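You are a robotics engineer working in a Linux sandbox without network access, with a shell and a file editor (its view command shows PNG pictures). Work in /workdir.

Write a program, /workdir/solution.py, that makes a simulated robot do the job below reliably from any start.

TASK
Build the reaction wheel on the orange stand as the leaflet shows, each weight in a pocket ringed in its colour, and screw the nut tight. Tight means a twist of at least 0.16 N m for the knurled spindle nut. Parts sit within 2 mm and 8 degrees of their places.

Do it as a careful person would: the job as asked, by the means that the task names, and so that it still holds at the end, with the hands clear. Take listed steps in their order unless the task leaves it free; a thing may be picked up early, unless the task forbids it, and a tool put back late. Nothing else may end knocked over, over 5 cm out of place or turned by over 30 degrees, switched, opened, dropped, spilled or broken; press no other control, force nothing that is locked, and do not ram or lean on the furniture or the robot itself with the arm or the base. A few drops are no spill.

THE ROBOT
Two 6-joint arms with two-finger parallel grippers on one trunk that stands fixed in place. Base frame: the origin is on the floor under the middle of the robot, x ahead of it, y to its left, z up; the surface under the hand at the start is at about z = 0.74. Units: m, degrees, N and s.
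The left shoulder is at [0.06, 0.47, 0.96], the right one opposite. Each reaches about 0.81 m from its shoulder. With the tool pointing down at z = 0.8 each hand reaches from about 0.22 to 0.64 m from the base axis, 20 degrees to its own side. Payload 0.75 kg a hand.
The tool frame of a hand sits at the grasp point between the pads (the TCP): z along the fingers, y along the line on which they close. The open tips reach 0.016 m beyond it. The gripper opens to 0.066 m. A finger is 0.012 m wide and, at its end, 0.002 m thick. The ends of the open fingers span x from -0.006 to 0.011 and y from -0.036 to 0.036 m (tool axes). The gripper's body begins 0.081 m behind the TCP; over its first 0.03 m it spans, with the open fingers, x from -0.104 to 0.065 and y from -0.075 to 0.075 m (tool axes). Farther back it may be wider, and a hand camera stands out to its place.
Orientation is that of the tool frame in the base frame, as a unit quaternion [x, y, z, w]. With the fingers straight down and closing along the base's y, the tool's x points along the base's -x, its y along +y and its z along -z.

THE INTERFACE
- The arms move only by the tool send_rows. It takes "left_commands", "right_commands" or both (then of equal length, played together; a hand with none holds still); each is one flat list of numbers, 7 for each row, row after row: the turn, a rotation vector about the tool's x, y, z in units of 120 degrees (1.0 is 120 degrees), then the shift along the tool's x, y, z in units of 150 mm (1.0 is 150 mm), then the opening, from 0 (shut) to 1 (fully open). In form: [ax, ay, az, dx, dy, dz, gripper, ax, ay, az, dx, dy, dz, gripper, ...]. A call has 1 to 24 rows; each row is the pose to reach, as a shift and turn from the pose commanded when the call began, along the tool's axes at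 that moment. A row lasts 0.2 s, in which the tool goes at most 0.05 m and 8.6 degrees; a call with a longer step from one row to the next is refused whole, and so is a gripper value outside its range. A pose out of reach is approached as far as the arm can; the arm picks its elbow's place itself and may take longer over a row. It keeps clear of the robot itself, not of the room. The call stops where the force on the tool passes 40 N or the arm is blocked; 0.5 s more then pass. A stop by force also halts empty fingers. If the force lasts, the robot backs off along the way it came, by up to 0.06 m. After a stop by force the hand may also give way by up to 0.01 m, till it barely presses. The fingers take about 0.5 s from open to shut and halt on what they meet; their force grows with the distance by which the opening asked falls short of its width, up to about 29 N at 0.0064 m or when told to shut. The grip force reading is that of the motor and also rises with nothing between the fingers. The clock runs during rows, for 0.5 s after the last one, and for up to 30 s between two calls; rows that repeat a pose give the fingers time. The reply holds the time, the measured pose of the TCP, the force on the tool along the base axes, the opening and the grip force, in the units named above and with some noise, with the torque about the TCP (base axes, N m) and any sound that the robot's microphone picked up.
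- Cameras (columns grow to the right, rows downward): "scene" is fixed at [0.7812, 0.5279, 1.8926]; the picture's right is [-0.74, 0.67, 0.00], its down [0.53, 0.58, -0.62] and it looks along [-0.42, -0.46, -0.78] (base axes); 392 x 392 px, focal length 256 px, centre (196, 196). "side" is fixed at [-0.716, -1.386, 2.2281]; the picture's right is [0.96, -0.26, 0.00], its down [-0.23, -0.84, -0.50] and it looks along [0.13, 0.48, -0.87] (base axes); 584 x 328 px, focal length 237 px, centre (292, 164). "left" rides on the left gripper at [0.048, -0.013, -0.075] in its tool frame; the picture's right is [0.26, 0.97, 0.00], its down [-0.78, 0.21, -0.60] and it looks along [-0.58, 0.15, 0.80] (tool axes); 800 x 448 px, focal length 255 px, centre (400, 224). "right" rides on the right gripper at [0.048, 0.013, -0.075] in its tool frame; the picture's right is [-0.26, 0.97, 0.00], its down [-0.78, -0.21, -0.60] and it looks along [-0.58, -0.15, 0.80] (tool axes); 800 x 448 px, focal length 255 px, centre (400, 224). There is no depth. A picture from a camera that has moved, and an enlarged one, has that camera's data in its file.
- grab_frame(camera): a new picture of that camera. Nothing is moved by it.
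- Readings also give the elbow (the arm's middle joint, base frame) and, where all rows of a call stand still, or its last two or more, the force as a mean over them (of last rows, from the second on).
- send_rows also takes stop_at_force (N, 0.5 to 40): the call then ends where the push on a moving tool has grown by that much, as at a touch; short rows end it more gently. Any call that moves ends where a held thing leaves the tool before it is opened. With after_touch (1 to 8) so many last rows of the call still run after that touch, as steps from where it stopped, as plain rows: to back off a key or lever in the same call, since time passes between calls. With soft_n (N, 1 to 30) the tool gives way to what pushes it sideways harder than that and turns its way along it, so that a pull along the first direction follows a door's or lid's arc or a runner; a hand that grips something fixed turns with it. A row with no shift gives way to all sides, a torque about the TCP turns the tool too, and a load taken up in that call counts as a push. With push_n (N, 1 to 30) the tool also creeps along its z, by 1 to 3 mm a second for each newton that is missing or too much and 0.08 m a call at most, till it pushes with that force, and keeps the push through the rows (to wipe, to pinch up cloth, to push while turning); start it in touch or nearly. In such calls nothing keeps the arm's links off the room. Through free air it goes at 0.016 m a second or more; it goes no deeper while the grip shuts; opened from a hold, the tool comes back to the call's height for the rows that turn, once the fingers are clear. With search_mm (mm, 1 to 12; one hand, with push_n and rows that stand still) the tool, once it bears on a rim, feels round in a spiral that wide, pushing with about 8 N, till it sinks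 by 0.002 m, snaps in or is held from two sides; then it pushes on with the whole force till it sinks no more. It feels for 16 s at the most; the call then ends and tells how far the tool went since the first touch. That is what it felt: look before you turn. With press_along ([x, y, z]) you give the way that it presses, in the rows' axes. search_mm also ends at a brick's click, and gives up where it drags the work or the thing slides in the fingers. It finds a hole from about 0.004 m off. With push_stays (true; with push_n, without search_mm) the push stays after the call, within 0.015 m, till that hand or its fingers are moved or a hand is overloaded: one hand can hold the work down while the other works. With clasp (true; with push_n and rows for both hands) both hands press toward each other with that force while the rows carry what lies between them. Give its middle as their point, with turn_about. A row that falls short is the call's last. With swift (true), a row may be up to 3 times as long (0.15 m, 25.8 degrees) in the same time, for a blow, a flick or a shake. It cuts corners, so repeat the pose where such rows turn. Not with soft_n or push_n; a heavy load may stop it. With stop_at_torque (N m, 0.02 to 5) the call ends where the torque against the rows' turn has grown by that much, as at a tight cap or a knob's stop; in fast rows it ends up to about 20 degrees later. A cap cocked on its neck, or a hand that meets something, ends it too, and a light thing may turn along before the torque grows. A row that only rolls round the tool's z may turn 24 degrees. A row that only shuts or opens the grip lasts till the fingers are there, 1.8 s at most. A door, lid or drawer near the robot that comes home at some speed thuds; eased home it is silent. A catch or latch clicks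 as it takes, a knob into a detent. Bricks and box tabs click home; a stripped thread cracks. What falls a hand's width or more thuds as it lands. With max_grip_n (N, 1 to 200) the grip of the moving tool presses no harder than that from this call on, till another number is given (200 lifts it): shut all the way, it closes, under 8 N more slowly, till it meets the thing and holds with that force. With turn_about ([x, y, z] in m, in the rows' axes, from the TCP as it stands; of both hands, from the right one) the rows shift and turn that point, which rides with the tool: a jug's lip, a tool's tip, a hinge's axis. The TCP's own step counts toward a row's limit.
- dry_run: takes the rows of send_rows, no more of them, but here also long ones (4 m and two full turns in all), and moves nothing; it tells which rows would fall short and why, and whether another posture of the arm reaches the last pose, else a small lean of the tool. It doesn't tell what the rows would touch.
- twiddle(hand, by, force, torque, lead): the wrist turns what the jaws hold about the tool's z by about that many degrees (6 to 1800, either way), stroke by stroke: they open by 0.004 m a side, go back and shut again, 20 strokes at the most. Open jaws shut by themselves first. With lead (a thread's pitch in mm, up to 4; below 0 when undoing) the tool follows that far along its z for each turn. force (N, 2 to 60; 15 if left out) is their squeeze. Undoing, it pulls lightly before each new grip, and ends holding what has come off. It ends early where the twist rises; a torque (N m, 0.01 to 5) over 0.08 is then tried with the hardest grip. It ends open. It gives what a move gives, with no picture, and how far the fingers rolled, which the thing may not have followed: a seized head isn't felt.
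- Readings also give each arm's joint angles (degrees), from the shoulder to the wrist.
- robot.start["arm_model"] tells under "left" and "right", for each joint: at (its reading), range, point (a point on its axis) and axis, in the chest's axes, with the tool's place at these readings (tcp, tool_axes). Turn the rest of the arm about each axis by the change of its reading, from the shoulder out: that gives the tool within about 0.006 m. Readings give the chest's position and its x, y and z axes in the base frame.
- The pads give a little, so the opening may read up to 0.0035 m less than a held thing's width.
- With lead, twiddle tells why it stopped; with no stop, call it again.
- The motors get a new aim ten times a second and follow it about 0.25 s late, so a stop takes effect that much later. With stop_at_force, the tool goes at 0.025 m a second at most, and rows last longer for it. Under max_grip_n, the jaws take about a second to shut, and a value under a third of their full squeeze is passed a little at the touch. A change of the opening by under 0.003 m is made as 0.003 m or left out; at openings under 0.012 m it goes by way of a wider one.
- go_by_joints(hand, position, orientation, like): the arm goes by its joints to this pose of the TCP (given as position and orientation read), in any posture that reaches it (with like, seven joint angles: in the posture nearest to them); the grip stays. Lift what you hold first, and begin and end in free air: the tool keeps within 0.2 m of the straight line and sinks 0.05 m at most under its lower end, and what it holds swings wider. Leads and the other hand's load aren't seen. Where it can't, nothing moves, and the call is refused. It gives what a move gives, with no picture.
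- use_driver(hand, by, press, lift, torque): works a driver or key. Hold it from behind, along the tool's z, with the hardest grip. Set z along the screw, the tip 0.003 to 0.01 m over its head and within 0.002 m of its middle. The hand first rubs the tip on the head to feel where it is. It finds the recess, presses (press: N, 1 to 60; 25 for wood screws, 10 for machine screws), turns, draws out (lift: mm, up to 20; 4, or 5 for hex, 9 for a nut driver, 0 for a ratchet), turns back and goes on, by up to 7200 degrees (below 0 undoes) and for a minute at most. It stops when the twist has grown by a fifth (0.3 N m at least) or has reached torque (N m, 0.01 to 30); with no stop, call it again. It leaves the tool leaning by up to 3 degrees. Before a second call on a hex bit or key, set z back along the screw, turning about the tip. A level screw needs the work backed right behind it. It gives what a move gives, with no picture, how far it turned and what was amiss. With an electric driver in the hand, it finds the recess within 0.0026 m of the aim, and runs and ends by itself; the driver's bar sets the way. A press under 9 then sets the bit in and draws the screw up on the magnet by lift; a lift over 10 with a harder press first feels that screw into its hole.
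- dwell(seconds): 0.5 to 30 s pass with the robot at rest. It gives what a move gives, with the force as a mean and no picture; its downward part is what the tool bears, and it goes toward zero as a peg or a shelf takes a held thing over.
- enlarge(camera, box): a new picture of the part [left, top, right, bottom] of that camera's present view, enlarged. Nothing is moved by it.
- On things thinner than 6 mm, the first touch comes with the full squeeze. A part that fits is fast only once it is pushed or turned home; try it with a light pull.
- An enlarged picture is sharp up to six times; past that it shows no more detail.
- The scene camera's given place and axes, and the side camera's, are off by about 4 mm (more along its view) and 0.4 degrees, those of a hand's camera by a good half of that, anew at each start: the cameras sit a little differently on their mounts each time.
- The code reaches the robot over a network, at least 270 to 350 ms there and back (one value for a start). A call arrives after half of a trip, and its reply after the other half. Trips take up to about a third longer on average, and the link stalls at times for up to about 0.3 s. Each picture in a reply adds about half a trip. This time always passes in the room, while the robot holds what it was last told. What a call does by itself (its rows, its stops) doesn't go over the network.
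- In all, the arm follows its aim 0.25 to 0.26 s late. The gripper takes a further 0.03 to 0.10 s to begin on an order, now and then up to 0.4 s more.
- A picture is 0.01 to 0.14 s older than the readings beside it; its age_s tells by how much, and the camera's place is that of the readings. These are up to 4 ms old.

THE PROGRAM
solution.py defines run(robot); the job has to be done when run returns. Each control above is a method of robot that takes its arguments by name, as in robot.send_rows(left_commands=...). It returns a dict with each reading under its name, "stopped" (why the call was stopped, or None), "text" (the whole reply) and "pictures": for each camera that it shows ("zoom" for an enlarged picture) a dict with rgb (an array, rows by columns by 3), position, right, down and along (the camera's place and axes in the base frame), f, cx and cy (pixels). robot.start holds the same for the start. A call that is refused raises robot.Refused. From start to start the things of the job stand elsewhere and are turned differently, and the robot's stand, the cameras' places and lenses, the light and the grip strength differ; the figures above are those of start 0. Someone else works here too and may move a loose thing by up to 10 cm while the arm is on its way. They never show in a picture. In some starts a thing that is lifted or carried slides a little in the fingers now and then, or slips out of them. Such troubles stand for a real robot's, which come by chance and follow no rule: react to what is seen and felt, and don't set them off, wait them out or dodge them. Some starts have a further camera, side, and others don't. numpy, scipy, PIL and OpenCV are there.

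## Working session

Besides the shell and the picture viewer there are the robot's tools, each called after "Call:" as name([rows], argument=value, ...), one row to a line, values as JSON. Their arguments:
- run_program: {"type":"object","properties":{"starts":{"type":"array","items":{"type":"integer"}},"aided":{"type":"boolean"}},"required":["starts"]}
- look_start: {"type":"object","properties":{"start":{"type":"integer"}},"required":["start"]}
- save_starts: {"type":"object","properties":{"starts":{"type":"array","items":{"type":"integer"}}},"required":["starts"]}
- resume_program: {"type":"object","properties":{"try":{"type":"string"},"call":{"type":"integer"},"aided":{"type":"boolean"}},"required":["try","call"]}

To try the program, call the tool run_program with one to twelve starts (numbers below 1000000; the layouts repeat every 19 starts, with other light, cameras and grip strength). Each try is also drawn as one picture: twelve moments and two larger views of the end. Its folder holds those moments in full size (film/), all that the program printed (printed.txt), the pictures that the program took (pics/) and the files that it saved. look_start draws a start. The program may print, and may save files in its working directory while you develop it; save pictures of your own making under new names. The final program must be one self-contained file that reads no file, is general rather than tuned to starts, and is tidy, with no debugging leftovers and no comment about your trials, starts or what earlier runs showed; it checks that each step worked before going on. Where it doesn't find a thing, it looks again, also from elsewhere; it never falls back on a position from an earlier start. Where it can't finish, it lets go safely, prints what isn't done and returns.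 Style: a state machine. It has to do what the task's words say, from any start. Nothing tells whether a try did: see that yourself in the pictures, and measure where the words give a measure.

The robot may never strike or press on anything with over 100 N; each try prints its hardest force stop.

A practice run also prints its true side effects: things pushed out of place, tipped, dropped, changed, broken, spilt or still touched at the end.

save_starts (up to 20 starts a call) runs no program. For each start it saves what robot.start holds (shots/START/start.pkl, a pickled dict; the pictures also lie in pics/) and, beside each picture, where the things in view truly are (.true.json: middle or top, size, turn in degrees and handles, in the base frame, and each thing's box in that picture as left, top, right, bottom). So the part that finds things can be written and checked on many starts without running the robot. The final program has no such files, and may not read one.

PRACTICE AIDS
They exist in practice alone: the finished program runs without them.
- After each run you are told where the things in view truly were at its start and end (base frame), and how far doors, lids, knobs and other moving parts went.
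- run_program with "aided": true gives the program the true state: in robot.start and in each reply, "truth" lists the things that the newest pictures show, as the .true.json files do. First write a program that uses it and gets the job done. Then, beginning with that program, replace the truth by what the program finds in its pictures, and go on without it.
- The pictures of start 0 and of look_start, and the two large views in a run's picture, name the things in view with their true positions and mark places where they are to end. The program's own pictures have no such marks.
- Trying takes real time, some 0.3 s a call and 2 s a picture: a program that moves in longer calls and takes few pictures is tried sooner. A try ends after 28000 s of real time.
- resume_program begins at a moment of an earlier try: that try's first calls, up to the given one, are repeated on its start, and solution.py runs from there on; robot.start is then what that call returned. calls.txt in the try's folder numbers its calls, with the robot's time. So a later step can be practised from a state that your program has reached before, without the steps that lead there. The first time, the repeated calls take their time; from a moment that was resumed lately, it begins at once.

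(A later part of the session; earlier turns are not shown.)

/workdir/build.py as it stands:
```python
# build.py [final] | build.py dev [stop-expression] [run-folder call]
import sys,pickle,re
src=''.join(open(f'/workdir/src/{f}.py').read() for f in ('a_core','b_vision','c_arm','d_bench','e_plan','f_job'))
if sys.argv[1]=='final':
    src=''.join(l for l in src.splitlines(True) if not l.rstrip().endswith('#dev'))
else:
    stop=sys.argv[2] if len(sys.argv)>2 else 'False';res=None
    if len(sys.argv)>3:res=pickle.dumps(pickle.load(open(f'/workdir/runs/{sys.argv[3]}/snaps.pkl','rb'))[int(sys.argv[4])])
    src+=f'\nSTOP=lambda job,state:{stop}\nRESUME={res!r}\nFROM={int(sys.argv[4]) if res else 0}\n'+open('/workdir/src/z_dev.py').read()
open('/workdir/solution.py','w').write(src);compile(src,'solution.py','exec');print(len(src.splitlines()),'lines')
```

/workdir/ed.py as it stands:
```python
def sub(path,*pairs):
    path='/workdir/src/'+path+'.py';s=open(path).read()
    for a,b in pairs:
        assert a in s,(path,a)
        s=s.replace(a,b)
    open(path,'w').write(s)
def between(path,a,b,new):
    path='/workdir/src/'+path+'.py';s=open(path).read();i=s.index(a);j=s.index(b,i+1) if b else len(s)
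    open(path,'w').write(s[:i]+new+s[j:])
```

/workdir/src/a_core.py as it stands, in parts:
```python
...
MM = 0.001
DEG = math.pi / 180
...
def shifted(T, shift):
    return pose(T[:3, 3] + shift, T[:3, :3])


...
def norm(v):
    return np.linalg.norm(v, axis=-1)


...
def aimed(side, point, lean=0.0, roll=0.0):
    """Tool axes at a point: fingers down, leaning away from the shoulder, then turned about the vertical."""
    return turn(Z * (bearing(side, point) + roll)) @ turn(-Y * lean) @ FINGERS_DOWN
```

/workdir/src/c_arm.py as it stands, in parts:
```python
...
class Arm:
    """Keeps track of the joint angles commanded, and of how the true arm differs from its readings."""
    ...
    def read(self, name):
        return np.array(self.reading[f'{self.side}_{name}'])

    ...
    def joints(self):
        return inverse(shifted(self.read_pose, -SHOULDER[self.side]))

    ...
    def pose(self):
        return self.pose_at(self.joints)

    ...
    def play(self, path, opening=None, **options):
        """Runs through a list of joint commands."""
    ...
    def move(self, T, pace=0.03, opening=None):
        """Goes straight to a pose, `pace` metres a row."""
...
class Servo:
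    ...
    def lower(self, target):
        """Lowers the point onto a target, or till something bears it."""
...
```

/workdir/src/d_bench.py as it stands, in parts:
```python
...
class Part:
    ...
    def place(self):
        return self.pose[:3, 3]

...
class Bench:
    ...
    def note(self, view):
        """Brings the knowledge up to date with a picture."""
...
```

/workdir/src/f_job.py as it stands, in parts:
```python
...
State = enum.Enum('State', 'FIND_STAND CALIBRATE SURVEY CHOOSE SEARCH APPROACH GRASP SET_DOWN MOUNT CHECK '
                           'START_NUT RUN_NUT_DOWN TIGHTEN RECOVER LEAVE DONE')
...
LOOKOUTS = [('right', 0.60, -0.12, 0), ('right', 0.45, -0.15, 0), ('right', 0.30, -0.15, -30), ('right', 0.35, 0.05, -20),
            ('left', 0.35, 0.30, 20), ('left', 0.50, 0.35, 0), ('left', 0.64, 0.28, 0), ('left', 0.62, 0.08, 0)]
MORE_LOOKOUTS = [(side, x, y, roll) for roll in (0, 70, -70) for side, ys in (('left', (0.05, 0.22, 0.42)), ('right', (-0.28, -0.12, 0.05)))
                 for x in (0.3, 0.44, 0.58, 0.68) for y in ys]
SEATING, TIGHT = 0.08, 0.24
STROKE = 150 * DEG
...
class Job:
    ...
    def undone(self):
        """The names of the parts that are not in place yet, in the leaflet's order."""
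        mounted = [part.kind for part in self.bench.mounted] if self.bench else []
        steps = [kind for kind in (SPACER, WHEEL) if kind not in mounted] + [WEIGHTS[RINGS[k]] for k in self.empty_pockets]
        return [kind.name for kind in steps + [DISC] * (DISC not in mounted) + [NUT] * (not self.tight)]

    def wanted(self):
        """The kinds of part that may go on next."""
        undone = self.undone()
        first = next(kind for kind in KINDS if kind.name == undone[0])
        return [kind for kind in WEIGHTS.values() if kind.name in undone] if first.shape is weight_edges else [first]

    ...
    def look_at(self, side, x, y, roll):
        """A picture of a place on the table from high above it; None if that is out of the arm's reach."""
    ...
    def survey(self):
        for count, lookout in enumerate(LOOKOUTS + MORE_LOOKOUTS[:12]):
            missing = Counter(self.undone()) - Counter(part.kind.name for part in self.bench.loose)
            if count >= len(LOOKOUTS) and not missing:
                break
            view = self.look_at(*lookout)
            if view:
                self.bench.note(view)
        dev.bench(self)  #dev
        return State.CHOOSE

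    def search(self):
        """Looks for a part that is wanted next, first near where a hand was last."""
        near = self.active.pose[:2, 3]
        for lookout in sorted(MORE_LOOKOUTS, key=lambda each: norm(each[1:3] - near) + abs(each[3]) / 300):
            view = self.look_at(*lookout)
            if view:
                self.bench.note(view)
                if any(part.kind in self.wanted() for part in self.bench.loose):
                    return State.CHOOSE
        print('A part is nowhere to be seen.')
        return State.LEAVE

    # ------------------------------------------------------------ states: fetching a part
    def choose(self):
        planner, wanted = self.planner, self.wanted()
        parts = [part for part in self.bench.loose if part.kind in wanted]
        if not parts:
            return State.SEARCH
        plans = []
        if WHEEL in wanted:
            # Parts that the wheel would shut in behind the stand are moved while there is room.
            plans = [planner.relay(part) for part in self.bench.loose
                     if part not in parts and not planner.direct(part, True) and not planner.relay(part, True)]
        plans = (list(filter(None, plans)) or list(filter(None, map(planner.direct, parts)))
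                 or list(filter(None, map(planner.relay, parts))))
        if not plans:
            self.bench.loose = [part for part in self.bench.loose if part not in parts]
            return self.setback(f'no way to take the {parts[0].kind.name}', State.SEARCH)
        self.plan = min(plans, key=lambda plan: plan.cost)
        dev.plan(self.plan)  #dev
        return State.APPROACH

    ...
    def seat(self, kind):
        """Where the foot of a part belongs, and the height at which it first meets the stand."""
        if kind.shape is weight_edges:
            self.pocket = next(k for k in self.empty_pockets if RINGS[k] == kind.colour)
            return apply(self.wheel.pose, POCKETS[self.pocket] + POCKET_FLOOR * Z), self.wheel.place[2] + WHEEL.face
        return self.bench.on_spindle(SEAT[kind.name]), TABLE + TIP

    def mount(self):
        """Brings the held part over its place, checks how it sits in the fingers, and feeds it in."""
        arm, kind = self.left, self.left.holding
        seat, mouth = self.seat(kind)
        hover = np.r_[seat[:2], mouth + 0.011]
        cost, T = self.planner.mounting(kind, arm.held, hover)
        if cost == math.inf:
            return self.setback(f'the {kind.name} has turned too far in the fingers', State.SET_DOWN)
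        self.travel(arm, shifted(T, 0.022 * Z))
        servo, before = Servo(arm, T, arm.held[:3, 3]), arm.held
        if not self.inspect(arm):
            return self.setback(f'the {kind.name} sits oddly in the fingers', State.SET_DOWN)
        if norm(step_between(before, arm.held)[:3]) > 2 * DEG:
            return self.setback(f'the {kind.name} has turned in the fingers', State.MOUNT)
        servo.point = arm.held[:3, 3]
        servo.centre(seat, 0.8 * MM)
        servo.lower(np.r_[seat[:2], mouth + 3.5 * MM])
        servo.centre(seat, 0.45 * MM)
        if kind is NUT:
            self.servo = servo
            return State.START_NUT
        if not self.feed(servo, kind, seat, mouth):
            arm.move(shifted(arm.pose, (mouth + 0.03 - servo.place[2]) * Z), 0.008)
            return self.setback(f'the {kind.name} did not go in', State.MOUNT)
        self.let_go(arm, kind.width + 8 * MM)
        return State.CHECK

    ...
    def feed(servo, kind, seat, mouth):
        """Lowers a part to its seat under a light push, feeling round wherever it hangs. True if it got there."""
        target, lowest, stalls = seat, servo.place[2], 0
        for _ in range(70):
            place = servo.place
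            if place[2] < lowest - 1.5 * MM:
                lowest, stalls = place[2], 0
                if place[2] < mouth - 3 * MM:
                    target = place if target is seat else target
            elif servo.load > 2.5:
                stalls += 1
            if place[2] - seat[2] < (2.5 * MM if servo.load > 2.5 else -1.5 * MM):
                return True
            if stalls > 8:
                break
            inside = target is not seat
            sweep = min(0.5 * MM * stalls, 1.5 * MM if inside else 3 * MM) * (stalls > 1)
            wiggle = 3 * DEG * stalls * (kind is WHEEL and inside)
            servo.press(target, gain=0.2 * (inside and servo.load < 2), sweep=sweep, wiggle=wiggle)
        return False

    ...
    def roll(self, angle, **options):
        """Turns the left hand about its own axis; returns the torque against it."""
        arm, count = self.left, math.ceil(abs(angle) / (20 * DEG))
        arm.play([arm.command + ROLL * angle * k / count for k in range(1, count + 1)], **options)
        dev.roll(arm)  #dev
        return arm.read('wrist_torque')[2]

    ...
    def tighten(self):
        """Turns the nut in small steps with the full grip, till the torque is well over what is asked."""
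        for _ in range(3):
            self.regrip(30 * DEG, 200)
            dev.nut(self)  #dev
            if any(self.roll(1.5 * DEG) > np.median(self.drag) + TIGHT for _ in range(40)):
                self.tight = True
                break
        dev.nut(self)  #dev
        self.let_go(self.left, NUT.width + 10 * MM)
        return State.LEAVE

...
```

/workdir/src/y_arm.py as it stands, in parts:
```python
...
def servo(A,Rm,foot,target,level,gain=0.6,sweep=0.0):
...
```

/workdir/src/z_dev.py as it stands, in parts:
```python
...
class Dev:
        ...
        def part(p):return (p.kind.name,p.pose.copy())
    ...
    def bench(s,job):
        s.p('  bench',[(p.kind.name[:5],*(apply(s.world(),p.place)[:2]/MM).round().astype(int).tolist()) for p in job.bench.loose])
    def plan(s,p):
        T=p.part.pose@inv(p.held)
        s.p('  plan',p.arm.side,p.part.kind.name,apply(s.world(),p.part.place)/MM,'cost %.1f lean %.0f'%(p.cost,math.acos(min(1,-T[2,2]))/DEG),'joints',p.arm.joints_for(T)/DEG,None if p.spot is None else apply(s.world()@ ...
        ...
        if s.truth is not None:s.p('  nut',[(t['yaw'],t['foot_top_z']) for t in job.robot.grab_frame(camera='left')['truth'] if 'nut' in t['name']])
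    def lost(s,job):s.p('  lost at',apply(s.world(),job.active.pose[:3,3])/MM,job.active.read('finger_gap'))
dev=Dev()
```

```bash
cd /workdir && awk '/MOUNT call 757/,/roll 149/' runs/023_start0/log.txt | cut -c1-125; awk '/#6 grasp/,/roll -/' runs/023_start0/log.txt | cut -c1-125;  awk '/#5 grasp/,/roll -/' runs/023_start0/log.txt | cut -c1-125
```

```text
== MOUNT call 757 t1040
  #3 held nut q 0.95 seen 0.92 foot [-0.4 -0.1 19.7] change [ 0.1  0.  -0.1] [-0.1  0.2  0. ] gap 0.0288 28.6
    762 d   0.6   0.1 z  97.9 (  7.4) lvl 102.7 load  0.0 sink 0.0 g 0.5 sw 0.0 rot [ 0.2  0.1 -0. ] F [ 2.3 -1.4  1. ]
    763 d  -0.0   0.1 z  96.1 (  5.6) lvl 102.7 load  7.0 sink 0.0 g 0.5 sw 0.0 rot [ 0.2  0.1 -0.1] F [ 3.4 -1.7  8. ]
== START_NUT call 763 t1049
    764 d  -0.1   0.1 z  96.1 (  1.1) lvl 104.7 load  6.3 sink -2.0 g 0.0 sw 0.0 rot [ 0.2  0.1 -0.1] F [ 2.1 -1.   7.3]
    765 d  -0.0  -0.0 z  96.2 (  1.2) lvl 106.3 load  3.2 sink -1.6 g 0.0 sw 1.2 rot [-0.1 -0.3  0.1] F [ 1.1 -0.6  4.2]
    766 roll 149.5 lag 0.41 tq [-0.08, 0.06, 0.05] foot [-2.8 -0.2 95.8] F [-1.5  0.2 -1.3] 0.0288 29.1
  #6 grasp nut q 0.97 seen 1.00 off [ 0.  -0.1 -0.9] [-0. -0.  0.]
    823 d  -0.9   0.4 z 110.8 ( 17.2) lvl 110.6 load -1.0 sink 3.5 g 0.4 sw 0.0 rot [ 0.   0.2 -0.1] F [-1.6  2.4  0.2]
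    824 d  -1.3   0.6 z 106.6 ( 13.0) lvl 107.1 load -0.8 sink 3.5 g 0.4 sw 0.0 rot [ 0.2  0.5 -0.1] F [-4.1  3.5 -0.1]
    825 d  -0.2   0.0 z 102.8 (  9.2) lvl 103.6 load  0.2 sink 3.5 g 0.4 sw 0.0 rot [ 0.1  0.4 -0.1] F [-2.2  2.6  0.4]
    826 d   1.2  -1.3 z 100.2 (  6.6) lvl 100.1 load  0.8 sink 3.5 g 0.4 sw 0.0 rot [-0.1 -0.  -0.2] F [ 0.5 -0.4  1.1]
    827 d   0.4  -0.6 z  94.4 (  0.8) lvl  96.6 load  0.6 sink 3.5 g 0.4 sw 0.0 rot [-0.1  0.1 -0.1] F [-0.6  0.7  1. ]
    828 d   1.0   0.6 z  89.8 ( -3.7) lvl  95.6 load  1.1 sink 1.0 g 0.4 sw 0.0 rot [ 0.1 -0.2 -0. ] F [0.3 0.  1.8]
    830 roll -119.2 lag 0.59 tq [-0.02, -0.03, 0.01] foot [-1.9  0.6 88.7] F [-2.7  1.3  4.7] 0.0286 7.9
  #5 grasp nut q 0.98 seen 1.00 off [ 0.1  0.1 -1.1] [-0. -0.  0.]
    801 d  -0.9  -0.6 z 113.7 ( 19.3) lvl 111.6 load -1.1 sink 3.5 g 0.4 sw 0.0 rot [ 0.1  0.4 -0.3] F [-4.   2.8 -0.4]
    802 d   0.3  -0.1 z 108.1 ( 13.7) lvl 108.1 load  0.9 sink 3.5 g 0.4 sw 0.0 rot [0.  0.  0.1] F [ 0.1 -0.8  1. ]
    803 d   0.8  -0.5 z 106.5 ( 12.1) lvl 104.6 load  0.6 sink 3.5 g 0.4 sw 0.0 rot [-0.1 -0.2  0.1] F [ 1.  -0.3  1.3]
    804 d   0.4  -0.4 z 103.3 (  8.9) lvl 101.1 load  0.5 sink 3.5 g 0.4 sw 0.0 rot [-0.1 -0.2  0.1] F [-0.1 -1.2  1.3]
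    805 d  -0.6   0.7 z  99.2 (  4.7) lvl  97.6 load -1.2 sink 3.5 g 0.4 sw 0.0 rot [0.2 0.2 0.1] F [-4.1  3.1 -0.2]
    806 d  -0.3   0.2 z  95.1 (  0.6) lvl  94.3 load -0.4 sink 3.3 g 0.4 sw 0.0 rot [0.2 0.2 0.1] F [ 0.8 -0.7  0.4]
    808 roll -118.8 lag 0.58 tq [-0.01, -0.07, 0.07] foot [-2.   1.1 93.5] F [-0.3  0.   4.5] 0.0286 7.9
```

```bash
cd /workdir && python3 - <<'E'
exec(open('ed.py').read())
sub('f_job',("""            if any(self.roll(1.5 * DEG) > np.median(self.drag) + TIGHT for _ in range(40)):
                self.tight = True
                break
""","""            twists = [0.0] * 3
            while not self.tight and len(twists) < 30:
                twists.append(self.roll(1.5 * DEG) - np.median(self.drag))
                self.tight = np.mean(twists[-3:]) > TIGHT
            if self.tight:
                break
"""),("SEATING, TIGHT = 0.08, 0.24","SEATING, TIGHT = 0.08, 0.225"),
("            if place[2] - seat[2] < (2.5 * MM if servo.load > 2.5 else -1.5 * MM):","            if place[2] - seat[2] < (slack if servo.load > 2.5 else -1.5 * MM):"),
("        target, lowest, stalls = seat, servo.place[2], 0\n","        target, lowest, stalls = seat, servo.place[2], 0\n        slack = 5 * MM if kind.shape is weight_edges else 3 * MM\n"),
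("hover = np.r_[seat[:2], mouth + 0.011]","hover = np.r_[seat[:2], mouth + 0.014]"),
("""        servo.lower(np.r_[seat[:2], mouth + 3.5 * MM])
""","""        servo.lower(np.r_[seat[:2], mouth + 5 * MM])
"""),
("""        near = self.active.pose[:2, 3]
        for lookout in sorted(MORE_LOOKOUTS, key=lambda each: norm(each[1:3] - near) + abs(each[3]) / 300):
            view = self.look_at(*lookout)
            if view:
                self.bench.note(view)
                if any(part.kind in self.wanted() for part in self.bench.loose):
                    return State.CHOOSE
        print('A part is nowhere to be seen.')
        return State.LEAVE
""","""        near = self.active.pose[:2, 3]
        for lookout in sorted(MORE_LOOKOUTS, key=lambda each: norm(each[1:3] - near) + abs(each[3]) / 500):
            if not self.missing():
                return State.CHOOSE
            view = self.look_at(*lookout)
            if view:
                self.bench.note(view)
        print('Nowhere to be seen:', ', '.join(self.missing()) + '.')
        return State.LEAVE if self.missing() else State.CHOOSE
"""),
("""        if not parts:
            return State.SEARCH
""","""        if self.missing():
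            return State.SEARCH
"""),
("""        for count, lookout in enumerate(LOOKOUTS + MORE_LOOKOUTS[:12]):
            missing = Counter(self.undone()) - Counter(part.kind.name for part in self.bench.loose)
            if count >= len(LOOKOUTS) and not missing:
                break
""","""        for lookout in LOOKOUTS:
"""),
("""    def wanted(self):""","""    def missing(self):
        return Counter(self.undone()) - Counter(part.kind.name for part in self.bench.loose)

    def wanted(self):"""))
sub('z_dev',("job.active.read('finger_gap'))\ndev","job.active.read('finger_gap'),[(t['name'][:9],t.get('middle'),t['size']) for t in job.robot.grab_frame(camera='scene').get('truth',[]) if job.plan and job.plan.part.kind.name.split()[-1] in t['name']])\ndev"))
E
python3 build.py dev "job.setbacks>6"
```

```text
1454 lines
```

Call:
run_program(starts=[1,2,3,4,5,6], aided=true)

```text
start 1: the program ran to its end; ended at 1174 s after 677 calls; force stops 0; side effects: none; picture: runs/024_start1/film.png
truly, at the start (base frame, m): spacer ring middle [0.322, 0.142, 0.745], turned -106.0 degrees; pocketed reaction wheel middle [0.574, 0.335, 0.751], turned -57.0 degrees; brass rim weight middle [0.493, -0.05, 0.75], turned -103.0 degrees; steel rim weight middle [0.355, 0.009, 0.75], turned -57.0 degrees; aluminium rim weight middle [0.33, -0.046, 0.75], turned -63.0 degrees; steel rim weight middle [0.433, -0.11, 0.75], turned -55.0 degrees; brass rim weight middle [0.394, -0.056, 0.75], turned -105.0 degrees; steel rim weight middle [0.398, -0.096, 0.75], turned -88.0 degrees; steel rim weight middle [0.322, -0.002, 0.75], turned -90.0 degrees; clamp disc middle [0.602, -0.067, 0.746], turned -54.0 degrees; knurled spindle nut middle [0.615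, 0.122, 0.747], turned -89.0 degrees
truly, at the end (base frame, m): pocketed reaction wheel middle [0.492, 0.11, 0.805], turned -94.0 degrees; clamp disc middle [0.602, -0.067, 0.746], turned -54.0 degrees; knurled spindle nut middle [0.615, 0.122, 0.747], turned -89.0 degrees; leaflet middle [0.775, 0.193, 0.873], turned -89.0 degrees
Setback: a move was stopped: row 1 steps farther than a row can; nothing moved.
Setback: the steel weight is not on the stand.
Setback: the steel weight did not go in.
Setback: the steel weight has turned in the fingers.
Setback: the steel weight did not go in.
Setback: the steel weight is not on the stand.
Setback: the steel weight is not between the fingers.
real 911 s, cpu 47 s, 677 calls, 113 pictures

start 2: the program ran to its end; ended at 1395 s after 971 calls; force stops 0; side effects: none; picture: runs/024_start2/film.png
truly, at the start (base frame, m): spacer ring middle [0.385, 0.199, 0.745], turned -86.0 degrees; pocketed reaction wheel middle [0.565, 0.341, 0.751], turned -38.0 degrees; brass rim weight middle [0.399, 0.042, 0.75], turned -60.0 degrees; steel rim weight middle [0.54, 0.008, 0.75], turned -87.0 degrees; aluminium rim weight middle [0.338, -0.079, 0.75], turned -116.0 degrees; steel rim weight middle [0.503, -0.071, 0.75], turned -117.0 degrees; brass rim weight middle [0.371, -0.099, 0.75], turned -103.0 degrees; steel rim weight middle [0.388, -0.134, 0.75], turned -122.0 degrees; aluminium rim weight middle [0.576, -0.003, 0.75], turned -116.0 degrees; clamp disc middle [0.587, -0.112, 0.746], turned -101.0 degrees; knurled spindle nut middle [0.6, 0.153, 0.747], turned -94.0 degrees
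truly, at the end (base frame, m): pocketed reaction wheel middle [0.492, 0.11, 0.805], turned -86.0 degrees; brass rim weight middle [0.489, 0.146, 0.807], turned -40.0 degrees; steel rim weight middle [0.52, 0.085, 0.807], turned -51.0 degrees; aluminium rim weight middle [0.455, 0.107, 0.807], turned -90.0 degrees; steel rim weight middle [0.468, 0.082, 0.807], turned -85.0 degrees; brass rim weight middle [0.494, 0.073, 0.807], turned -80.0 degrees; steel rim weight middle [0.464, 0.134, 0.807], turned -79.0 degrees; aluminium rim weight middle [0.529, 0.112, 0.807], turned -99.0 degrees; steel rim weight middle [0.516, 0.138, 0.807], turned -67.0 degrees; clamp disc middle [0.492, 0.11, 0.823], turned -61.0 degrees; knurled spindle nut middle [0.492, 0.11, 0.838], turned 132.0 degrees
Setback: the brass weight did not go in.
Setback: the brass weight has turned in the fingers.
Setback: the steel weight did not go in.
Setback: the steel weight has turned in the fingers.
The wheel is built and the nut is tight.
real 1157 s, cpu 36 s, 971 calls, 124 pictures

start 3: the program ran to its end; ended at 1352 s after 937 calls; force stops 0; side effects: none; picture: runs/024_start3/film.png
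truly, at the start (base frame, m): spacer ring middle [0.4, 0.159, 0.745], turned -94.0 degrees; pocketed reaction wheel middle [0.557, 0.341, 0.751], turned -68.0 degrees; brass rim weight middle [0.602, -0.006, 0.75], turned -104.0 degrees; steel rim weight middle [0.343, 0.092, 0.75], turned -115.0 degrees; aluminium rim weight middle [0.378, -0.114, 0.75], turned -53.0 degrees; brass rim weight middle [0.319, -0.05, 0.75], turned -66.0 degrees; steel rim weight middle [0.415, -0.125, 0.75], turned -105.0 degrees; aluminium rim weight middle [0.452, -0.032, 0.75], turned -62.0 degrees; steel rim weight middle [0.376, 0.018, 0.75], turned -110.0 degrees; clamp disc middle [0.621, -0.092, 0.746], turned -84.0 degrees; knurled spindle nut middle [0.607, 0.19, 0.747], turned -87.0 degrees
truly, at the end (base frame, m): pocketed reaction wheel middle [0.492, 0.11, 0.805], turned -92.0 degrees; brass rim weight middle [0.491, 0.073, 0.807], turned -99.0 degrees; steel rim weight middle [0.467, 0.137, 0.807], turned -103.0 degrees; aluminium rim weight middle [0.529, 0.109, 0.807], turned -30.0 degrees; steel rim weight middle [0.52, 0.136, 0.807], turned -61.0 degrees; brass rim weight middle [0.493, 0.147, 0.807], turned -38.0 degrees; steel rim weight middle [0.517, 0.084, 0.807], turned -71.0 degrees; aluminium rim weight middle [0.455, 0.112, 0.807], turned -74.0 degrees; steel rim weight middle [0.465, 0.086, 0.807], turned -101.0 degrees; clamp disc middle [0.492, 0.111, 0.823], turned -39.0 degrees; knurled spindle nut middle [0.492, 0.11, 0.838], turned 107.0 degrees
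Setback: the steel weight is not where it was.
Setback: the steel weight did not go in.
Setback: the steel weight has turned in the fingers.
Setback: the red weight did not go in.
The wheel is built and the nut is tight.
real 1143 s, cpu 35 s, 937 calls, 116 pictures

start 4: the program ran to its end; ended at 658 s after 405 calls; force stops 0; side effects: rw weight7 is still touched; picture: runs/024_start4/film.png
truly, at the start (base frame, m): spacer ring middle [0.334, 0.138, 0.745], turned -73.0 degrees; pocketed reaction wheel middle [0.536, 0.373, 0.751], turned -54.0 degrees; brass rim weight middle [0.402, -0.024, 0.75], turned -83.0 degrees; steel rim weight middle [0.507, -0.058, 0.75], turned -58.0 degrees; aluminium rim weight middle [0.496, -0.149, 0.75], turned -83.0 degrees; steel rim weight middle [0.394, 0.011, 0.75], turned -59.0 degrees; brass rim weight middle [0.366, -0.048, 0.75], turned -80.0 degrees; steel rim weight middle [0.553, -0.189, 0.75], turned -98.0 degrees; aluminium rim weight middle [0.583, 0.103, 0.75], turned -105.0 degrees; steel rim weight middle [0.455, -0.036, 0.75], turned -67.0 degrees; clamp disc middle [0.577, -0.059, 0.746], turned -85.0 degrees; knurled spindle nut middle [0.559, 0.26, 0.747], turned -112.0 degrees
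truly, at the end (base frame, m): pocketed reaction wheel middle [0.492, 0.11, 0.805], turned -90.0 degrees; brass rim weight middle [0.492, 0.147, 0.807], turned -60.0 degrees; steel rim weight middle [0.507, -0.058, 0.75], turned -58.0 degrees; aluminium rim weight middle [0.496, -0.149, 0.75], turned -83.0 degrees; steel rim weight middle [0.466, 0.136, 0.807], turned -48.0 degrees; brass rim weight middle [0.492, 0.073, 0.807], turned -61.0 degrees; steel rim weight middle [0.553, -0.189, 0.75], turned -98.0 degrees; aluminium rim weight middle [0.583, 0.103, 0.75], turned -105.0 degrees; steel rim weight middle [0.468, 0.137, 0.83], turned -52.0 degrees; clamp disc middle [0.577, -0.059, 0.746], turned -85.0 degrees; leaflet middle [0.733, 0.21, 0.873], turned -89.0 degrees
Setback: the steel weight is not down in its place.
Setback: the steel weight did not go in.
Setback: the steel weight did not go in.
Setback: the steel weight has turned in the fingers.
Setback: the steel weight did not go in.
Setback: the steel weight did not go in.
Setback: the steel weight has turned in the fingers.
real 573 s, cpu 22 s, 405 calls, 61 pictures

start 5: the program ran to its end; ended at 1451 s after 981 calls; force stops 0; side effects: none; picture: runs/024_start5/film.png
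truly, at the start (base frame, m): spacer ring middle [0.402, 0.204, 0.745], turned -114.0 degrees; pocketed reaction wheel middle [0.433, 0.337, 0.751], turned -55.0 degrees; brass rim weight middle [0.539, -0.067, 0.75], turned -120.0 degrees; steel rim weight middle [0.551, -0.013, 0.75], turned -97.0 degrees; aluminium rim weight middle [0.445, -0.169, 0.75], turned -118.0 degrees; steel rim weight middle [0.391, 0.022, 0.75], turned -108.0 degrees; brass rim weight middle [0.329, -0.023, 0.75], turned -82.0 degrees; steel rim weight middle [0.382, -0.15, 0.75], turned -69.0 degrees; aluminium rim weight middle [0.591, 0.112, 0.75], turned -96.0 degrees; steel rim weight middle [0.504, -0.103, 0.75], turned -61.0 degrees; clamp disc middle [0.621, 0.016, 0.746], turned -90.0 degrees; knurled spindle nut middle [0.568, 0.284, 0.747], turned -93.0 degrees
truly, at the end (base frame, m): pocketed reaction wheel middle [0.492, 0.11, 0.805], turned -92.0 degrees; brass rim weight middle [0.491, 0.072, 0.807], turned -92.0 degrees; steel rim weight middle [0.519, 0.135, 0.807], turned -62.0 degrees; aluminium rim weight middle [0.529, 0.109, 0.807], turned -74.0 degrees; steel rim weight middle [0.467, 0.137, 0.807], turned -98.0 degrees; brass rim weight middle [0.493, 0.146, 0.807], turned -56.0 degrees; steel rim weight middle [0.518, 0.083, 0.807], turned -33.0 degrees; aluminium rim weight middle [0.455, 0.111, 0.807], turned -70.0 degrees; steel rim weight middle [0.465, 0.084, 0.807], turned -35.0 degrees; clamp disc middle [0.492, 0.11, 0.823], turned -16.0 degrees; knurled spindle nut middle [0.492, 0.11, 0.838], turned 74.0 degrees
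Setback: the wheel is not between the fingers.
Setback: the steel weight did not go in.
Setback: the steel weight has turned in the fingers.
The wheel is built and the nut is tight.
real 1130 s, cpu 46 s, 981 calls, 134 pictures

start 6: the program ran to its end; ended at 1179 s after 822 calls; force stops 0; side effects: none; picture: runs/024_start6/film.png
truly, at the start (base frame, m): spacer ring middle [0.354, 0.202, 0.745], turned -98.0 degrees; pocketed reaction wheel middle [0.581, 0.353, 0.751], turned -62.0 degrees; brass rim weight middle [0.482, -0.045, 0.75], turned -89.0 degrees; steel rim weight middle [0.399, 0.054, 0.75], turned -77.0 degrees; aluminium rim weight middle [0.509, -0.149, 0.75], turned -64.0 degrees; steel rim weight middle [0.386, -0.097, 0.75], turned -106.0 degrees; brass rim weight middle [0.414, -0.053, 0.75], turned -73.0 degrees; steel rim weight middle [0.441, -0.094, 0.75], turned -116.0 degrees; aluminium rim weight middle [0.473, 0.017, 0.75], turned -97.0 degrees; steel rim weight middle [0.434, 0.006, 0.75], turned -79.0 degrees; clamp disc middle [0.584, -0.1, 0.746], turned -102.0 degrees; knurled spindle nut middle [0.572, 0.201, 0.747], turned -61.0 degrees
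truly, at the end (base frame, m): pocketed reaction wheel middle [0.492, 0.11, 0.805], turned -86.0 degrees; brass rim weight middle [0.494, 0.073, 0.807], turned -97.0 degrees; steel rim weight middle [0.468, 0.082, 0.807], turned -68.0 degrees; aluminium rim weight middle [0.529, 0.112, 0.807], turned -24.0 degrees; steel rim weight middle [0.52, 0.086, 0.807], turned -81.0 degrees; brass rim weight middle [0.489, 0.147, 0.807], turned -46.0 degrees; steel rim weight middle [0.516, 0.138, 0.807], turned -85.0 degrees; aluminium rim weight middle [0.455, 0.107, 0.807], turned -130.0 degrees; steel rim weight middle [0.464, 0.134, 0.807], turned -62.0 degrees; clamp disc middle [0.492, 0.11, 0.823], turned -62.0 degrees; knurled spindle nut middle [0.492, 0.11, 0.838], turned 153.0 degrees
The wheel is built and the nut is tight.
real 935 s, cpu 35 s, 822 calls, 109 pictures
```

```bash
cd /workdir && cat > ep.py <<'E'
# ep.py run pattern [nth] [before] : the lines before a setback
import sys,re
L=open(f'/workdir/runs/{sys.argv[1]}/log.txt').read().split('\n');I=[i for i,l in enumerate(L) if re.search(sys.argv[2],l)];i=I[int(sys.argv[3]) if len(sys.argv)>3 else 0]
n=int(sys.argv[4]) if len(sys.argv)>4 else 0;m=int(sys.argv[5]) if len(sys.argv)>5 else 1
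a=i-n if n else max(k for k in range(i) if L[k].startswith('== MOUNT'))
for l in L[a:i+m]:print(re.sub(r' +',' ',re.sub(r' rot \[.*?\]','',l))[:130])
E
grep -h ' cal ' runs/024_start*/log.txt | cut -c1-9,55-230; python3 ep.py 024_start2 'not go in' 0 0 6; python3 ep.py 024_start3 'not go in' 0 0 4
```

```text
  cal lef6] [-0.   0.5  0.2 -1.6 -1.5 -0.6 -0.1 -0.6 -0. ] [-0.  0. -0.] hand [ 0.1 -0.1 -0. ] [-0.8  1.1 -0.4] mount [ 1.9 -1.2 -3.7] rms 0.12 deg 0.89 mm [494.  105.1 740. ]
  cal rig.9] [-0.2 -0.3 -0.3 -1.8 -0.6  2.9 -0.2  0.3 -0. ] [-10.    2.9  -1.6] hand [-0.3  0.2  0. ] [-0.3  0.3 -1.2] mount [-2.8  0.6  0.7] rms 0.14 deg 0.49 mm [494.  105.1 740. ]
  cal lef7] [-0.   0.2 -0.2  0.8 -0.  -2.  -0.1 -0.1 -0. ] [-0.  -0.  -0.8] hand [ 0.2  0.1 -0. ] [-0.8  0.2 -0.5] mount [-2.6  1.3 -0.2] rms 0.09 deg 0.19 mm [494.5 112.1 740. ]
  cal rig.1] [ 1.2 -0.1 -0.2 -3.7  1.2  2.6 -0.2  0.2  0. ] [ 6.5  4.1 -1.2] hand [-0.1  0.   0. ] [ 0.1  0.1 -0.7] mount [-0.8  2.2 -2.2] rms 0.09 deg 0.25 mm [494.5 112.1 740. ]
  cal lef9] [-0.   0.6 -0.1  0.9  1.2 -3.3  0.1 -0.3 -0. ] [ 0.  -0.   0.8] hand [ 0.2  0.1 -0. ] [-1.1  0.9 -1.1] mount [ 3.8  0.1 -1.8] rms 0.22 deg 0.78 mm [490.6 112.2 740. ]
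  cal rig.8] [ 0.4 -0.  -0.1 -0.4  2.   4.6 -0.5 -0.6  0. ] [ 5.3  1.5 -1.3] hand [ 0.1 -0.1  0. ] [ 0.2  1.  -0.3] mount [-1.7  0.8  3.2] rms 0.30 deg 0.61 mm [490.6 112.2 740. ]
  cal lef1] [ 0.   0.1  0.   0.4  0.1  2.2 -0.1  0.   0. ] [-0.   0.   0.5] hand [0.  0.4 0. ] [-0.7  0.3 -0.3] mount [ 0.8 -0.1  2. ] rms 0.09 deg 0.18 mm [492.5 111.  740. ]
  cal rig.2] [-1.2  0.3  0.2  4.6 -0.6 -1.3 -0.2 -0.3 -0. ] [ 0.4 -4.7  3.5] hand [ 0.1 -0.2 -0. ] [ 0.1 -0.1 -1.2] mount [-0.5  1.6  0.9] rms 0.71 deg 0.51 mm [492.5 111.  740. ]
  cal lef7] [ 0.   0.5  0.  -2.3 -0.6 -1.4 -0.2 -0.4  0. ] [-0.   0.   0.6] hand [ 0.2  0.1 -0. ] [-0.4  0.1 -0.3] mount [-1.8 -2.7  1. ] rms 0.05 deg 0.18 mm [489.1 102.1 740. ]
  cal rig.7] [-1.   0.2  0.8 -0.3  1.  -1.1 -0.1 -0.6 -0. ] [-8.3  0.5 -0.6] hand [-0.2 -0.1 -0. ] [-0.  -0.  -0.5] mount [ 6.8 -0.5 -3.2] rms 0.09 deg 0.33 mm [489.1 102.1 740. ]
  cal lef7] [-0.   0.8 -0.2  2.   1.2 -4.1 -0.  -0.4 -0. ] [ 0.  -0.   1.1] hand [ 0.1  0.2 -0. ] [-0.7  0.6 -0.4] mount [-0.4 -2.1  2. ] rms 0.11 deg 0.53 mm [493.1 115.4 740. ]
  cal rig.7] [ 0.9  0.  -0.5 -1.5  1.6 -1.9 -0.3 -0.   0. ] [ 8.9  3.2 -1.3] hand [-0.   0.2 -0. ] [-0.2  0.1 -0.5] mount [-4.1  0.3  1.7] rms 0.66 deg 0.69 mm [493.1 115.4 740. ]
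== MOUNT call 183 t270
 #26 held brass weight q 0.92 seen 0.68 foot [ 5.7 0.1 27.2] change [ 0.1 -0. -0.4] [-0.2 -0.2 0. ] gap 0.0125 30.7
 188 d 0.2 -2.7 z 83.7 ( 25.9) lvl 83.7 load 0.9 sink 0.0 g 0.5 sw 0.0 F [ 0.4 -0.4 1.5]
 189 d -2.6 -0.8 z 81.9 ( 24.2) lvl 83.7 load -0.7 sink 0.0 g 0.5 sw 0.0 F [-2.2 1.3 -0.1]
 190 d -2.3 -0.6 z 81.8 ( 24.1) lvl 83.7 load -0.5 sink 0.0 g 0.5 sw 0.0 F [-1.8 0.5 0.1]
 191 d 0.1 -1.5 z 82.4 ( 24.7) lvl 83.7 load -0.7 sink 0.0 g 0.5 sw 0.0 F [-0.4 1.2 -0.1]
 192 d 0.1 -1.4 z 82.2 ( 24.5) lvl 83.7 load -0.3 sink 0.0 g 0.5 sw 0.0 F [-0.2 0.1 0.3]
 193 d -0.4 -0.3 z 80.5 ( 22.8) lvl 83.7 load 0.5 sink 0.0 g 0.5 sw 0.0 F [ 1.7 -1.4 1.1]
 194 d -0.3 -0.1 z 78.8 ( 7.1) lvl 80.2 load 0.2 sink 3.5 g 0.4 sw 0.0 F [ 0.4 -1.4 0.8]
 195 d 0.1 -0.1 z 77.3 ( 5.6) lvl 76.7 load 0.4 sink 3.5 g 0.4 sw 0.0 F [ 0.8 -1.1 1.1]
 196 d -2.0 2.0 z 72.0 ( 0.3) lvl 73.2 load -0.7 sink 3.5 g 0.4 sw 0.0 F [-2.1 2.1 0.1]
 197 d -0.9 1.0 z 71.4 ( 13.7) lvl 73.2 load -1.0 sink 0.0 g 0.5 sw 0.0 F [-1.9 1.2 -0.3]
 198 d 0.5 0.3 z 71.3 ( 13.6) lvl 73.2 load 0.3 sink 0.0 g 0.5 sw 0.0 F [-2.7 1.2 1. ]
 199 d 0.6 0.3 z 71.2 ( 13.5) lvl 73.2 load 0.0 sink 0.0 g 0.5 sw 0.0 F [-1. 1.2 0.7]
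 200 d 0.7 0.3 z 71.2 ( 13.5) lvl 73.2 load -0.4 sink 0.0 g 0.5 sw 0.0 F [-2.2 1.3 0.3]
 201 d 1.2 0.9 z 71.1 ( 13.4) lvl 73.2 load 0.0 sink 0.0 g 0.5 sw 0.0 F [0.1 0.5 0.7]
 202 d 1.2 1.1 z 70.1 ( 12.4) lvl 73.2 load -0.9 sink 0.0 g 0.5 sw 0.0 F [-1.2 0.4 -0.2]
 203 d 1.9 -0.1 z 70.2 ( 12.5) lvl 70.2 load 1.1 sink 3.0 g 0.0 sw 0.0 F [ 1.4 -0.4 1.8]
 204 d 2.5 -0.3 z 69.0 ( 11.2) lvl 68.2 load -0.1 sink 2.0 g 0.0 sw 0.0 F [ 1.1 -0.1 0.6]
 205 d 1.7 0.2 z 66.9 ( 9.2) lvl 65.3 load 2.4 sink 2.9 g 0.0 sw 0.0 F [-0.5 0. 3.1]
 206 d 1.8 0.1 z 65.8 ( 8.1) lvl 64.2 load 3.5 sink 1.1 g 0.0 sw 0.0 F [-1.7 1.3 4.2]
 207 d 1.8 0.1 z 65.7 ( 8.0) lvl 63.9 load 3.2 sink 0.3 g 0.0 sw 0.0 F [-1.2 1.4 3.9]
 208 d 2.7 -1.0 z 65.4 ( 7.6) lvl 63.3 load 4.9 sink 0.6 g 0.0 sw 1.0 F [0.7 0.1 5.6]
 209 d 2.7 -0.9 z 65.4 ( 7.6) lvl 63.9 load 4.9 sink -0.6 g 0.0 sw 0.0 F [-0.2 0.5 5.6]
 210 d 2.7 -0.9 z 65.4 ( 7.6) lvl 64.6 load 4.1 sink -0.6 g 0.0 sw 0.0 F [0.9 0. 4.8]
 211 d 2.1 -0.6 z 65.4 ( 7.6) lvl 64.6 load 4.1 sink -0.1 g 0.0 sw 1.0 F [-0.7 0.6 4.8]
 212 d 2.6 -0.8 z 65.3 ( 7.5) lvl 64.7 load 3.7 sink -0.1 g 0.0 sw 1.5 F [ 0.6 -0.1 4.4]
 213 d 2.8 -0.9 z 65.3 ( 7.5) lvl 64.5 load 4.2 sink 0.2 g 0.0 sw 2.0 F [ 0.7 -0.3 4.9]
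 214 d 3.0 -0.6 z 65.4 ( 7.6) lvl 64.6 load 3.5 sink -0.1 g 0.0 sw 2.5 F [0.5 0.9 4.2]
 215 d 3.4 -0.5 z 65.6 ( 7.8) lvl 64.3 load 2.3 sink 0.3 g 0.0 sw 3.0 F [ 1. -1.3 3. ]
 216 d 3.3 -0.2 z 65.2 ( 7.4) lvl 63.1 load 4.8 sink 1.2 g 0.0 sw 3.0 F [-0.9 0.8 5.5]
 217 d 3.2 0.1 z 65.3 ( 7.5) lvl 63.7 load 2.9 sink -0.6 g 0.0 sw 3.0 F [ 0.4 -1.1 3.6]
 218 d 3.1 0.1 z 65.2 ( 7.4) lvl 62.9 load 4.2 sink 0.8 g 0.0 sw 3.0 F [0.4 0.4 4.9]
SETBACK 219 the brass weight did not go in
== MOUNT call 219 t343
 #27 held brass weight q 0.92 seen 0.68 foot [ 4.5 -0. 27.1] change [-1.2 -0.1 -0.1] [ 0.3 -4.4 -0.1] gap 0.0125 30.6
SETBACK 222 the brass weight has turned in the fingers
== MOUNT call 222 t346
 #28 held brass weight q 0.90 seen 0.69 foot [ 4.4 -0.1 27.2] change [-0. -0. 0.1] [ 0.1 0.1 -0. ] gap 0.0125 31.2
== MOUNT call 236 t346
 #31 held steel weight q 0.94 seen 0.71 foot [ 8.9 0.1 26.6] change [ 0. -0.1 -0.2] [ 0.1 -0.2 -0. ] gap 0.0126 32.5
 240 d 0.1 -3.5 z 81.5 ( 23.9) lvl 82.9 load -0.2 sink 0.0 g 0.5 sw 0.0 F [ 0.4 -0.9 1.1]
 241 d -0.9 -1.2 z 79.0 ( 21.5) lvl 82.9 load -0.9 sink 0.0 g 0.5 sw 0.0 F [ 1.3 -0.3 0.4]
 242 d -0.6 -0.7 z 78.9 ( 21.4) lvl 82.9 load -1.3 sink 0.0 g 0.5 sw 0.0 F [-0.6 0. 0. ]
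 243 d -0.4 -0.4 z 78.8 ( 21.3) lvl 82.9 load -1.2 sink 0.0 g 0.5 sw 0.0 F [-0.9 0. 0.1]
 244 d 0.3 -0.3 z 78.5 ( 7.0) lvl 79.4 load -1.3 sink 3.5 g 0.4 sw 0.0 F [ 0.2 -1.1 0. ]
 245 d 0.1 0.1 z 76.9 ( 5.4) lvl 75.9 load -0.4 sink 3.5 g 0.4 sw 0.0 F [-1.2 0.9 0.3]
 246 d 0.2 0.7 z 74.2 ( 2.7) lvl 72.4 load -0.3 sink 3.5 g 0.4 sw 0.0 F [-0.4 0.1 0. ]
 247 d -0.0 0.7 z 72.0 ( 0.5) lvl 70.5 load 1.7 sink 1.9 g 0.4 sw 0.0 F [0.9 0.3 1.8]
 248 d -0.1 0.8 z 71.7 ( 14.2) lvl 70.5 load -0.1 sink 0.0 g 0.5 sw 0.0 F [-0.2 -0.1 0.2]
 249 d -0.2 0.9 z 71.5 ( 14.0) lvl 70.5 load -0.2 sink 0.0 g 0.5 sw 0.0 F [0.1 0.8 0.1]
 250 d -0.3 1.2 z 70.7 ( 13.1) lvl 70.5 load 0.6 sink 0.0 g 0.5 sw 0.0 F [-1.3 2. 0.9]
 251 d -0.4 1.2 z 70.3 ( 12.7) lvl 70.5 load -0.3 sink 0.0 g 0.5 sw 0.0 F [-2.7 2.3 0. ]
 252 d 0.0 0.8 z 70.2 ( 12.6) lvl 70.5 load 0.4 sink 0.0 g 0.5 sw 0.0 F [-2.1 2. 0.7]
 253 d 0.1 0.7 z 70.2 ( 12.6) lvl 70.5 load 0.2 sink 0.0 g 0.5 sw 0.0 F [-1.7 1.8 0.5]
 254 d 0.6 -0.0 z 69.7 ( 12.2) lvl 67.8 load 0.5 sink 2.7 g 0.0 sw 0.0 F [-1.6 1.5 0.8]
 255 d 0.3 -0.8 z 68.3 ( 10.8) lvl 65.4 load 1.2 sink 2.4 g 0.0 sw 0.0 F [1.3 0. 1.5]
 256 d 0.9 -1.3 z 67.6 ( 10.0) lvl 63.4 load 1.8 sink 2.0 g 0.0 sw 0.0 F [-0.8 1. 2.1]
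 257 d 1.0 -1.7 z 66.4 ( 8.8) lvl 61.9 load 2.3 sink 1.5 g 0.0 sw 0.0 F [-1.2 0.5 2.6]
 258 d 1.5 -2.4 z 66.3 ( 8.7) lvl 60.7 load 3.0 sink 1.2 g 0.0 sw 0.0 F [-0.5 0.1 3.3]
 259 d 1.5 -2.5 z 66.1 ( 8.5) lvl 60.0 load 2.9 sink 0.7 g 0.0 sw 0.0 F [-0.6 0.8 3.2]
 260 d 1.6 -2.5 z 65.2 ( 7.6) lvl 59.2 load 5.6 sink 0.8 g 0.0 sw 1.0 F [0.7 0.4 5.9]
 261 d 1.6 -2.6 z 65.1 ( 7.5) lvl 60.4 load 5.2 sink -1.1 g 0.0 sw 1.5 F [ 2.4 -0.7 5.5]
 262 d 1.4 -3.0 z 65.3 ( 7.8) lvl 61.2 load 4.1 sink -0.8 g 0.0 sw 2.0 F [0.1 0.1 4.4]
 263 d 1.1 -2.8 z 65.3 ( 7.7) lvl 61.3 load 4.4 sink -0.1 g 0.0 sw 2.5 F [-0.4 -0.8 4.7]
 264 d 0.7 -2.7 z 65.1 ( 7.5) lvl 61.5 load 4.9 sink -0.3 g 0.0 sw 3.0 F [-1.8 2.1 5.2]
 265 d 1.2 -1.4 z 65.2 ( 7.6) lvl 62.2 load 2.9 sink -0.6 g 0.0 sw 3.0 F [-1. 0. 3.2]
 266 d 2.3 -3.3 z 65.2 ( 7.7) lvl 61.4 load 3.9 sink 0.8 g 0.0 sw 3.0 F [ 0.9 -0.5 4.2]
SETBACK 267 the steel weight did not go in
== MOUNT call 267 t405
 #32 held steel weight q 0.87 seen 0.72 foot [ 8.2 0.1 26.7] change [-0.7 0. 0.1] [-0.2 -2.2 0.1] gap 0.0126 33.2
SETBACK 270 the steel weight has turned in the fingers
```

```bash
cd /workdir && cat > src/x9.py <<'E'

import pickle
def run(robot):
    a=Arm(robot,'left');log=[]
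    p=np.array([0.49,0.147,0.93]);T=pose(p,aimed('left',p,15*DEG))
    a.move(shifted(T,0.03*Z));a.move(T,0.006)
    def go(tag,c,n=1):
        a.play([c]*n);log.append((tag,c.copy(),a.joints.copy(),a.read('ft_force')))
    base=a.command.copy();E=np.eye(6)
    for j,s in ((0,0.06),(2,0.1),(3,0.12),(4,0.12)):
        for k in list(range(0,10))+list(range(10,-10,-1))+list(range(-10,1)):go(j,base+E[j]*k*s*DEG)
    for k in list(range(0,12))+list(range(12,-16,-1))+list(range(-16,10)):go(1,base+E[1]*k*0.15*DEG)
    pickle.dump(log,open('log.pkl','wb'))
E
cat src/a_core.py src/b_vision.py src/c_arm.py src/x9.py > solution.py
```

```text
(no output)
```

Call:
run_program(starts=[2,3,4], aided=true)

```text
start 2: the program ran to its end; ended at 247 s after 232 calls; force stops 0; side effects: none; picture: runs/025_start2/film.png
truly, at the start (base frame, m): spacer ring middle [0.385, 0.199, 0.745], turned -86.0 degrees; pocketed reaction wheel middle [0.565, 0.341, 0.751], turned -38.0 degrees; brass rim weight middle [0.399, 0.042, 0.75], turned -60.0 degrees; steel rim weight middle [0.54, 0.008, 0.75], turned -87.0 degrees; aluminium rim weight middle [0.338, -0.079, 0.75], turned -116.0 degrees; steel rim weight middle [0.503, -0.071, 0.75], turned -117.0 degrees; brass rim weight middle [0.371, -0.099, 0.75], turned -103.0 degrees; steel rim weight middle [0.388, -0.134, 0.75], turned -122.0 degrees; aluminium rim weight middle [0.576, -0.003, 0.75], turned -116.0 degrees; clamp disc middle [0.587, -0.112, 0.746], turned -101.0 degrees; knurled spindle nut middle [0.6, 0.153, 0.747], turned -94.0 degrees
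truly, at the end (base frame, m): spacer ring middle [0.385, 0.199, 0.745], turned -86.0 degrees; pocketed reaction wheel middle [0.565, 0.341, 0.751], turned -38.0 degrees; brass rim weight middle [0.399, 0.042, 0.75], turned -60.0 degrees; steel rim weight middle [0.54, 0.008, 0.75], turned -87.0 degrees; aluminium rim weight middle [0.338, -0.079, 0.75], turned -116.0 degrees; steel rim weight middle [0.503, -0.071, 0.75], turned -117.0 degrees; brass rim weight middle [0.371, -0.099, 0.75], turned -103.0 degrees; steel rim weight middle [0.388, -0.134, 0.75], turned -122.0 degrees; aluminium rim weight middle [0.576, -0.003, 0.75], turned -116.0 degrees; clamp disc middle [0.587, -0.112, 0.746], turned -101.0 degrees; knurled spindle nut middle [0.6, 0.153, 0.747], turned -94.0 degrees; leaflet middle [0.781, 0.172, 0.873], turned -97.0 degrees

start 3: the program ran to its end; ended at 249 s after 232 calls; force stops 0; side effects: none; picture: runs/025_start3/film.png
truly, at the start (base frame, m): spacer ring middle [0.4, 0.159, 0.745], turned -94.0 degrees; pocketed reaction wheel middle [0.557, 0.341, 0.751], turned -68.0 degrees; brass rim weight middle [0.602, -0.006, 0.75], turned -104.0 degrees; steel rim weight middle [0.343, 0.092, 0.75], turned -115.0 degrees; aluminium rim weight middle [0.378, -0.114, 0.75], turned -53.0 degrees; brass rim weight middle [0.319, -0.05, 0.75], turned -66.0 degrees; steel rim weight middle [0.415, -0.125, 0.75], turned -105.0 degrees; aluminium rim weight middle [0.452, -0.032, 0.75], turned -62.0 degrees; steel rim weight middle [0.376, 0.018, 0.75], turned -110.0 degrees; clamp disc middle [0.621, -0.092, 0.746], turned -84.0 degrees; knurled spindle nut middle [0.607, 0.19, 0.747], turned -87.0 degrees
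truly, at the end (base frame, m): spacer ring middle [0.4, 0.159, 0.745], turned -94.0 degrees; pocketed reaction wheel middle [0.557, 0.341, 0.751], turned -68.0 degrees; brass rim weight middle [0.602, -0.006, 0.75], turned -104.0 degrees; steel rim weight middle [0.343, 0.092, 0.75], turned -115.0 degrees; aluminium rim weight middle [0.378, -0.114, 0.75], turned -53.0 degrees; brass rim weight middle [0.319, -0.05, 0.75], turned -66.0 degrees; steel rim weight middle [0.415, -0.125, 0.75], turned -105.0 degrees; aluminium rim weight middle [0.452, -0.032, 0.75], turned -62.0 degrees; steel rim weight middle [0.376, 0.018, 0.75], turned -110.0 degrees; clamp disc middle [0.621, -0.092, 0.746], turned -84.0 degrees; knurled spindle nut middle [0.607, 0.19, 0.747], turned -87.0 degrees; leaflet middle [0.759, 0.187, 0.873], turned -92.0 degrees

start 4: the program ran to its end; ended at 258 s after 232 calls; force stops 0; side effects: none; picture: runs/025_start4/film.png
truly, at the start (base frame, m): spacer ring middle [0.334, 0.138, 0.745], turned -73.0 degrees; pocketed reaction wheel middle [0.536, 0.373, 0.751], turned -54.0 degrees; brass rim weight middle [0.402, -0.024, 0.75], turned -83.0 degrees; steel rim weight middle [0.507, -0.058, 0.75], turned -58.0 degrees; aluminium rim weight middle [0.496, -0.149, 0.75], turned -83.0 degrees; steel rim weight middle [0.394, 0.011, 0.75], turned -59.0 degrees; brass rim weight middle [0.366, -0.048, 0.75], turned -80.0 degrees; steel rim weight middle [0.553, -0.189, 0.75], turned -98.0 degrees; aluminium rim weight middle [0.583, 0.103, 0.75], turned -105.0 degrees; steel rim weight middle [0.455, -0.036, 0.75], turned -67.0 degrees; clamp disc middle [0.577, -0.059, 0.746], turned -85.0 degrees; knurled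 spindle nut middle [0.559, 0.26, 0.747], turned -112.0 degrees
truly, at the end (base frame, m): spacer ring middle [0.334, 0.138, 0.745], turned -73.0 degrees; pocketed reaction wheel middle [0.536, 0.373, 0.751], turned -54.0 degrees; brass rim weight middle [0.402, -0.024, 0.75], turned -83.0 degrees; steel rim weight middle [0.507, -0.058, 0.75], turned -58.0 degrees; aluminium rim weight middle [0.496, -0.149, 0.75], turned -83.0 degrees; steel rim weight middle [0.394, 0.011, 0.75], turned -59.0 degrees; brass rim weight middle [0.366, -0.048, 0.75], turned -80.0 degrees; steel rim weight middle [0.553, -0.189, 0.75], turned -98.0 degrees; aluminium rim weight middle [0.583, 0.103, 0.75], turned -105.0 degrees; steel rim weight middle [0.455, -0.036, 0.75], turned -67.0 degrees; clamp disc middle [0.577, -0.059, 0.746], turned -85.0 degrees; knurled spindle nut middle [0.559, 0.26, 0.747], turned -112.0 degrees; leaflet middle [0.733, 0.21, 0.873], turned -89.0 degrees
```

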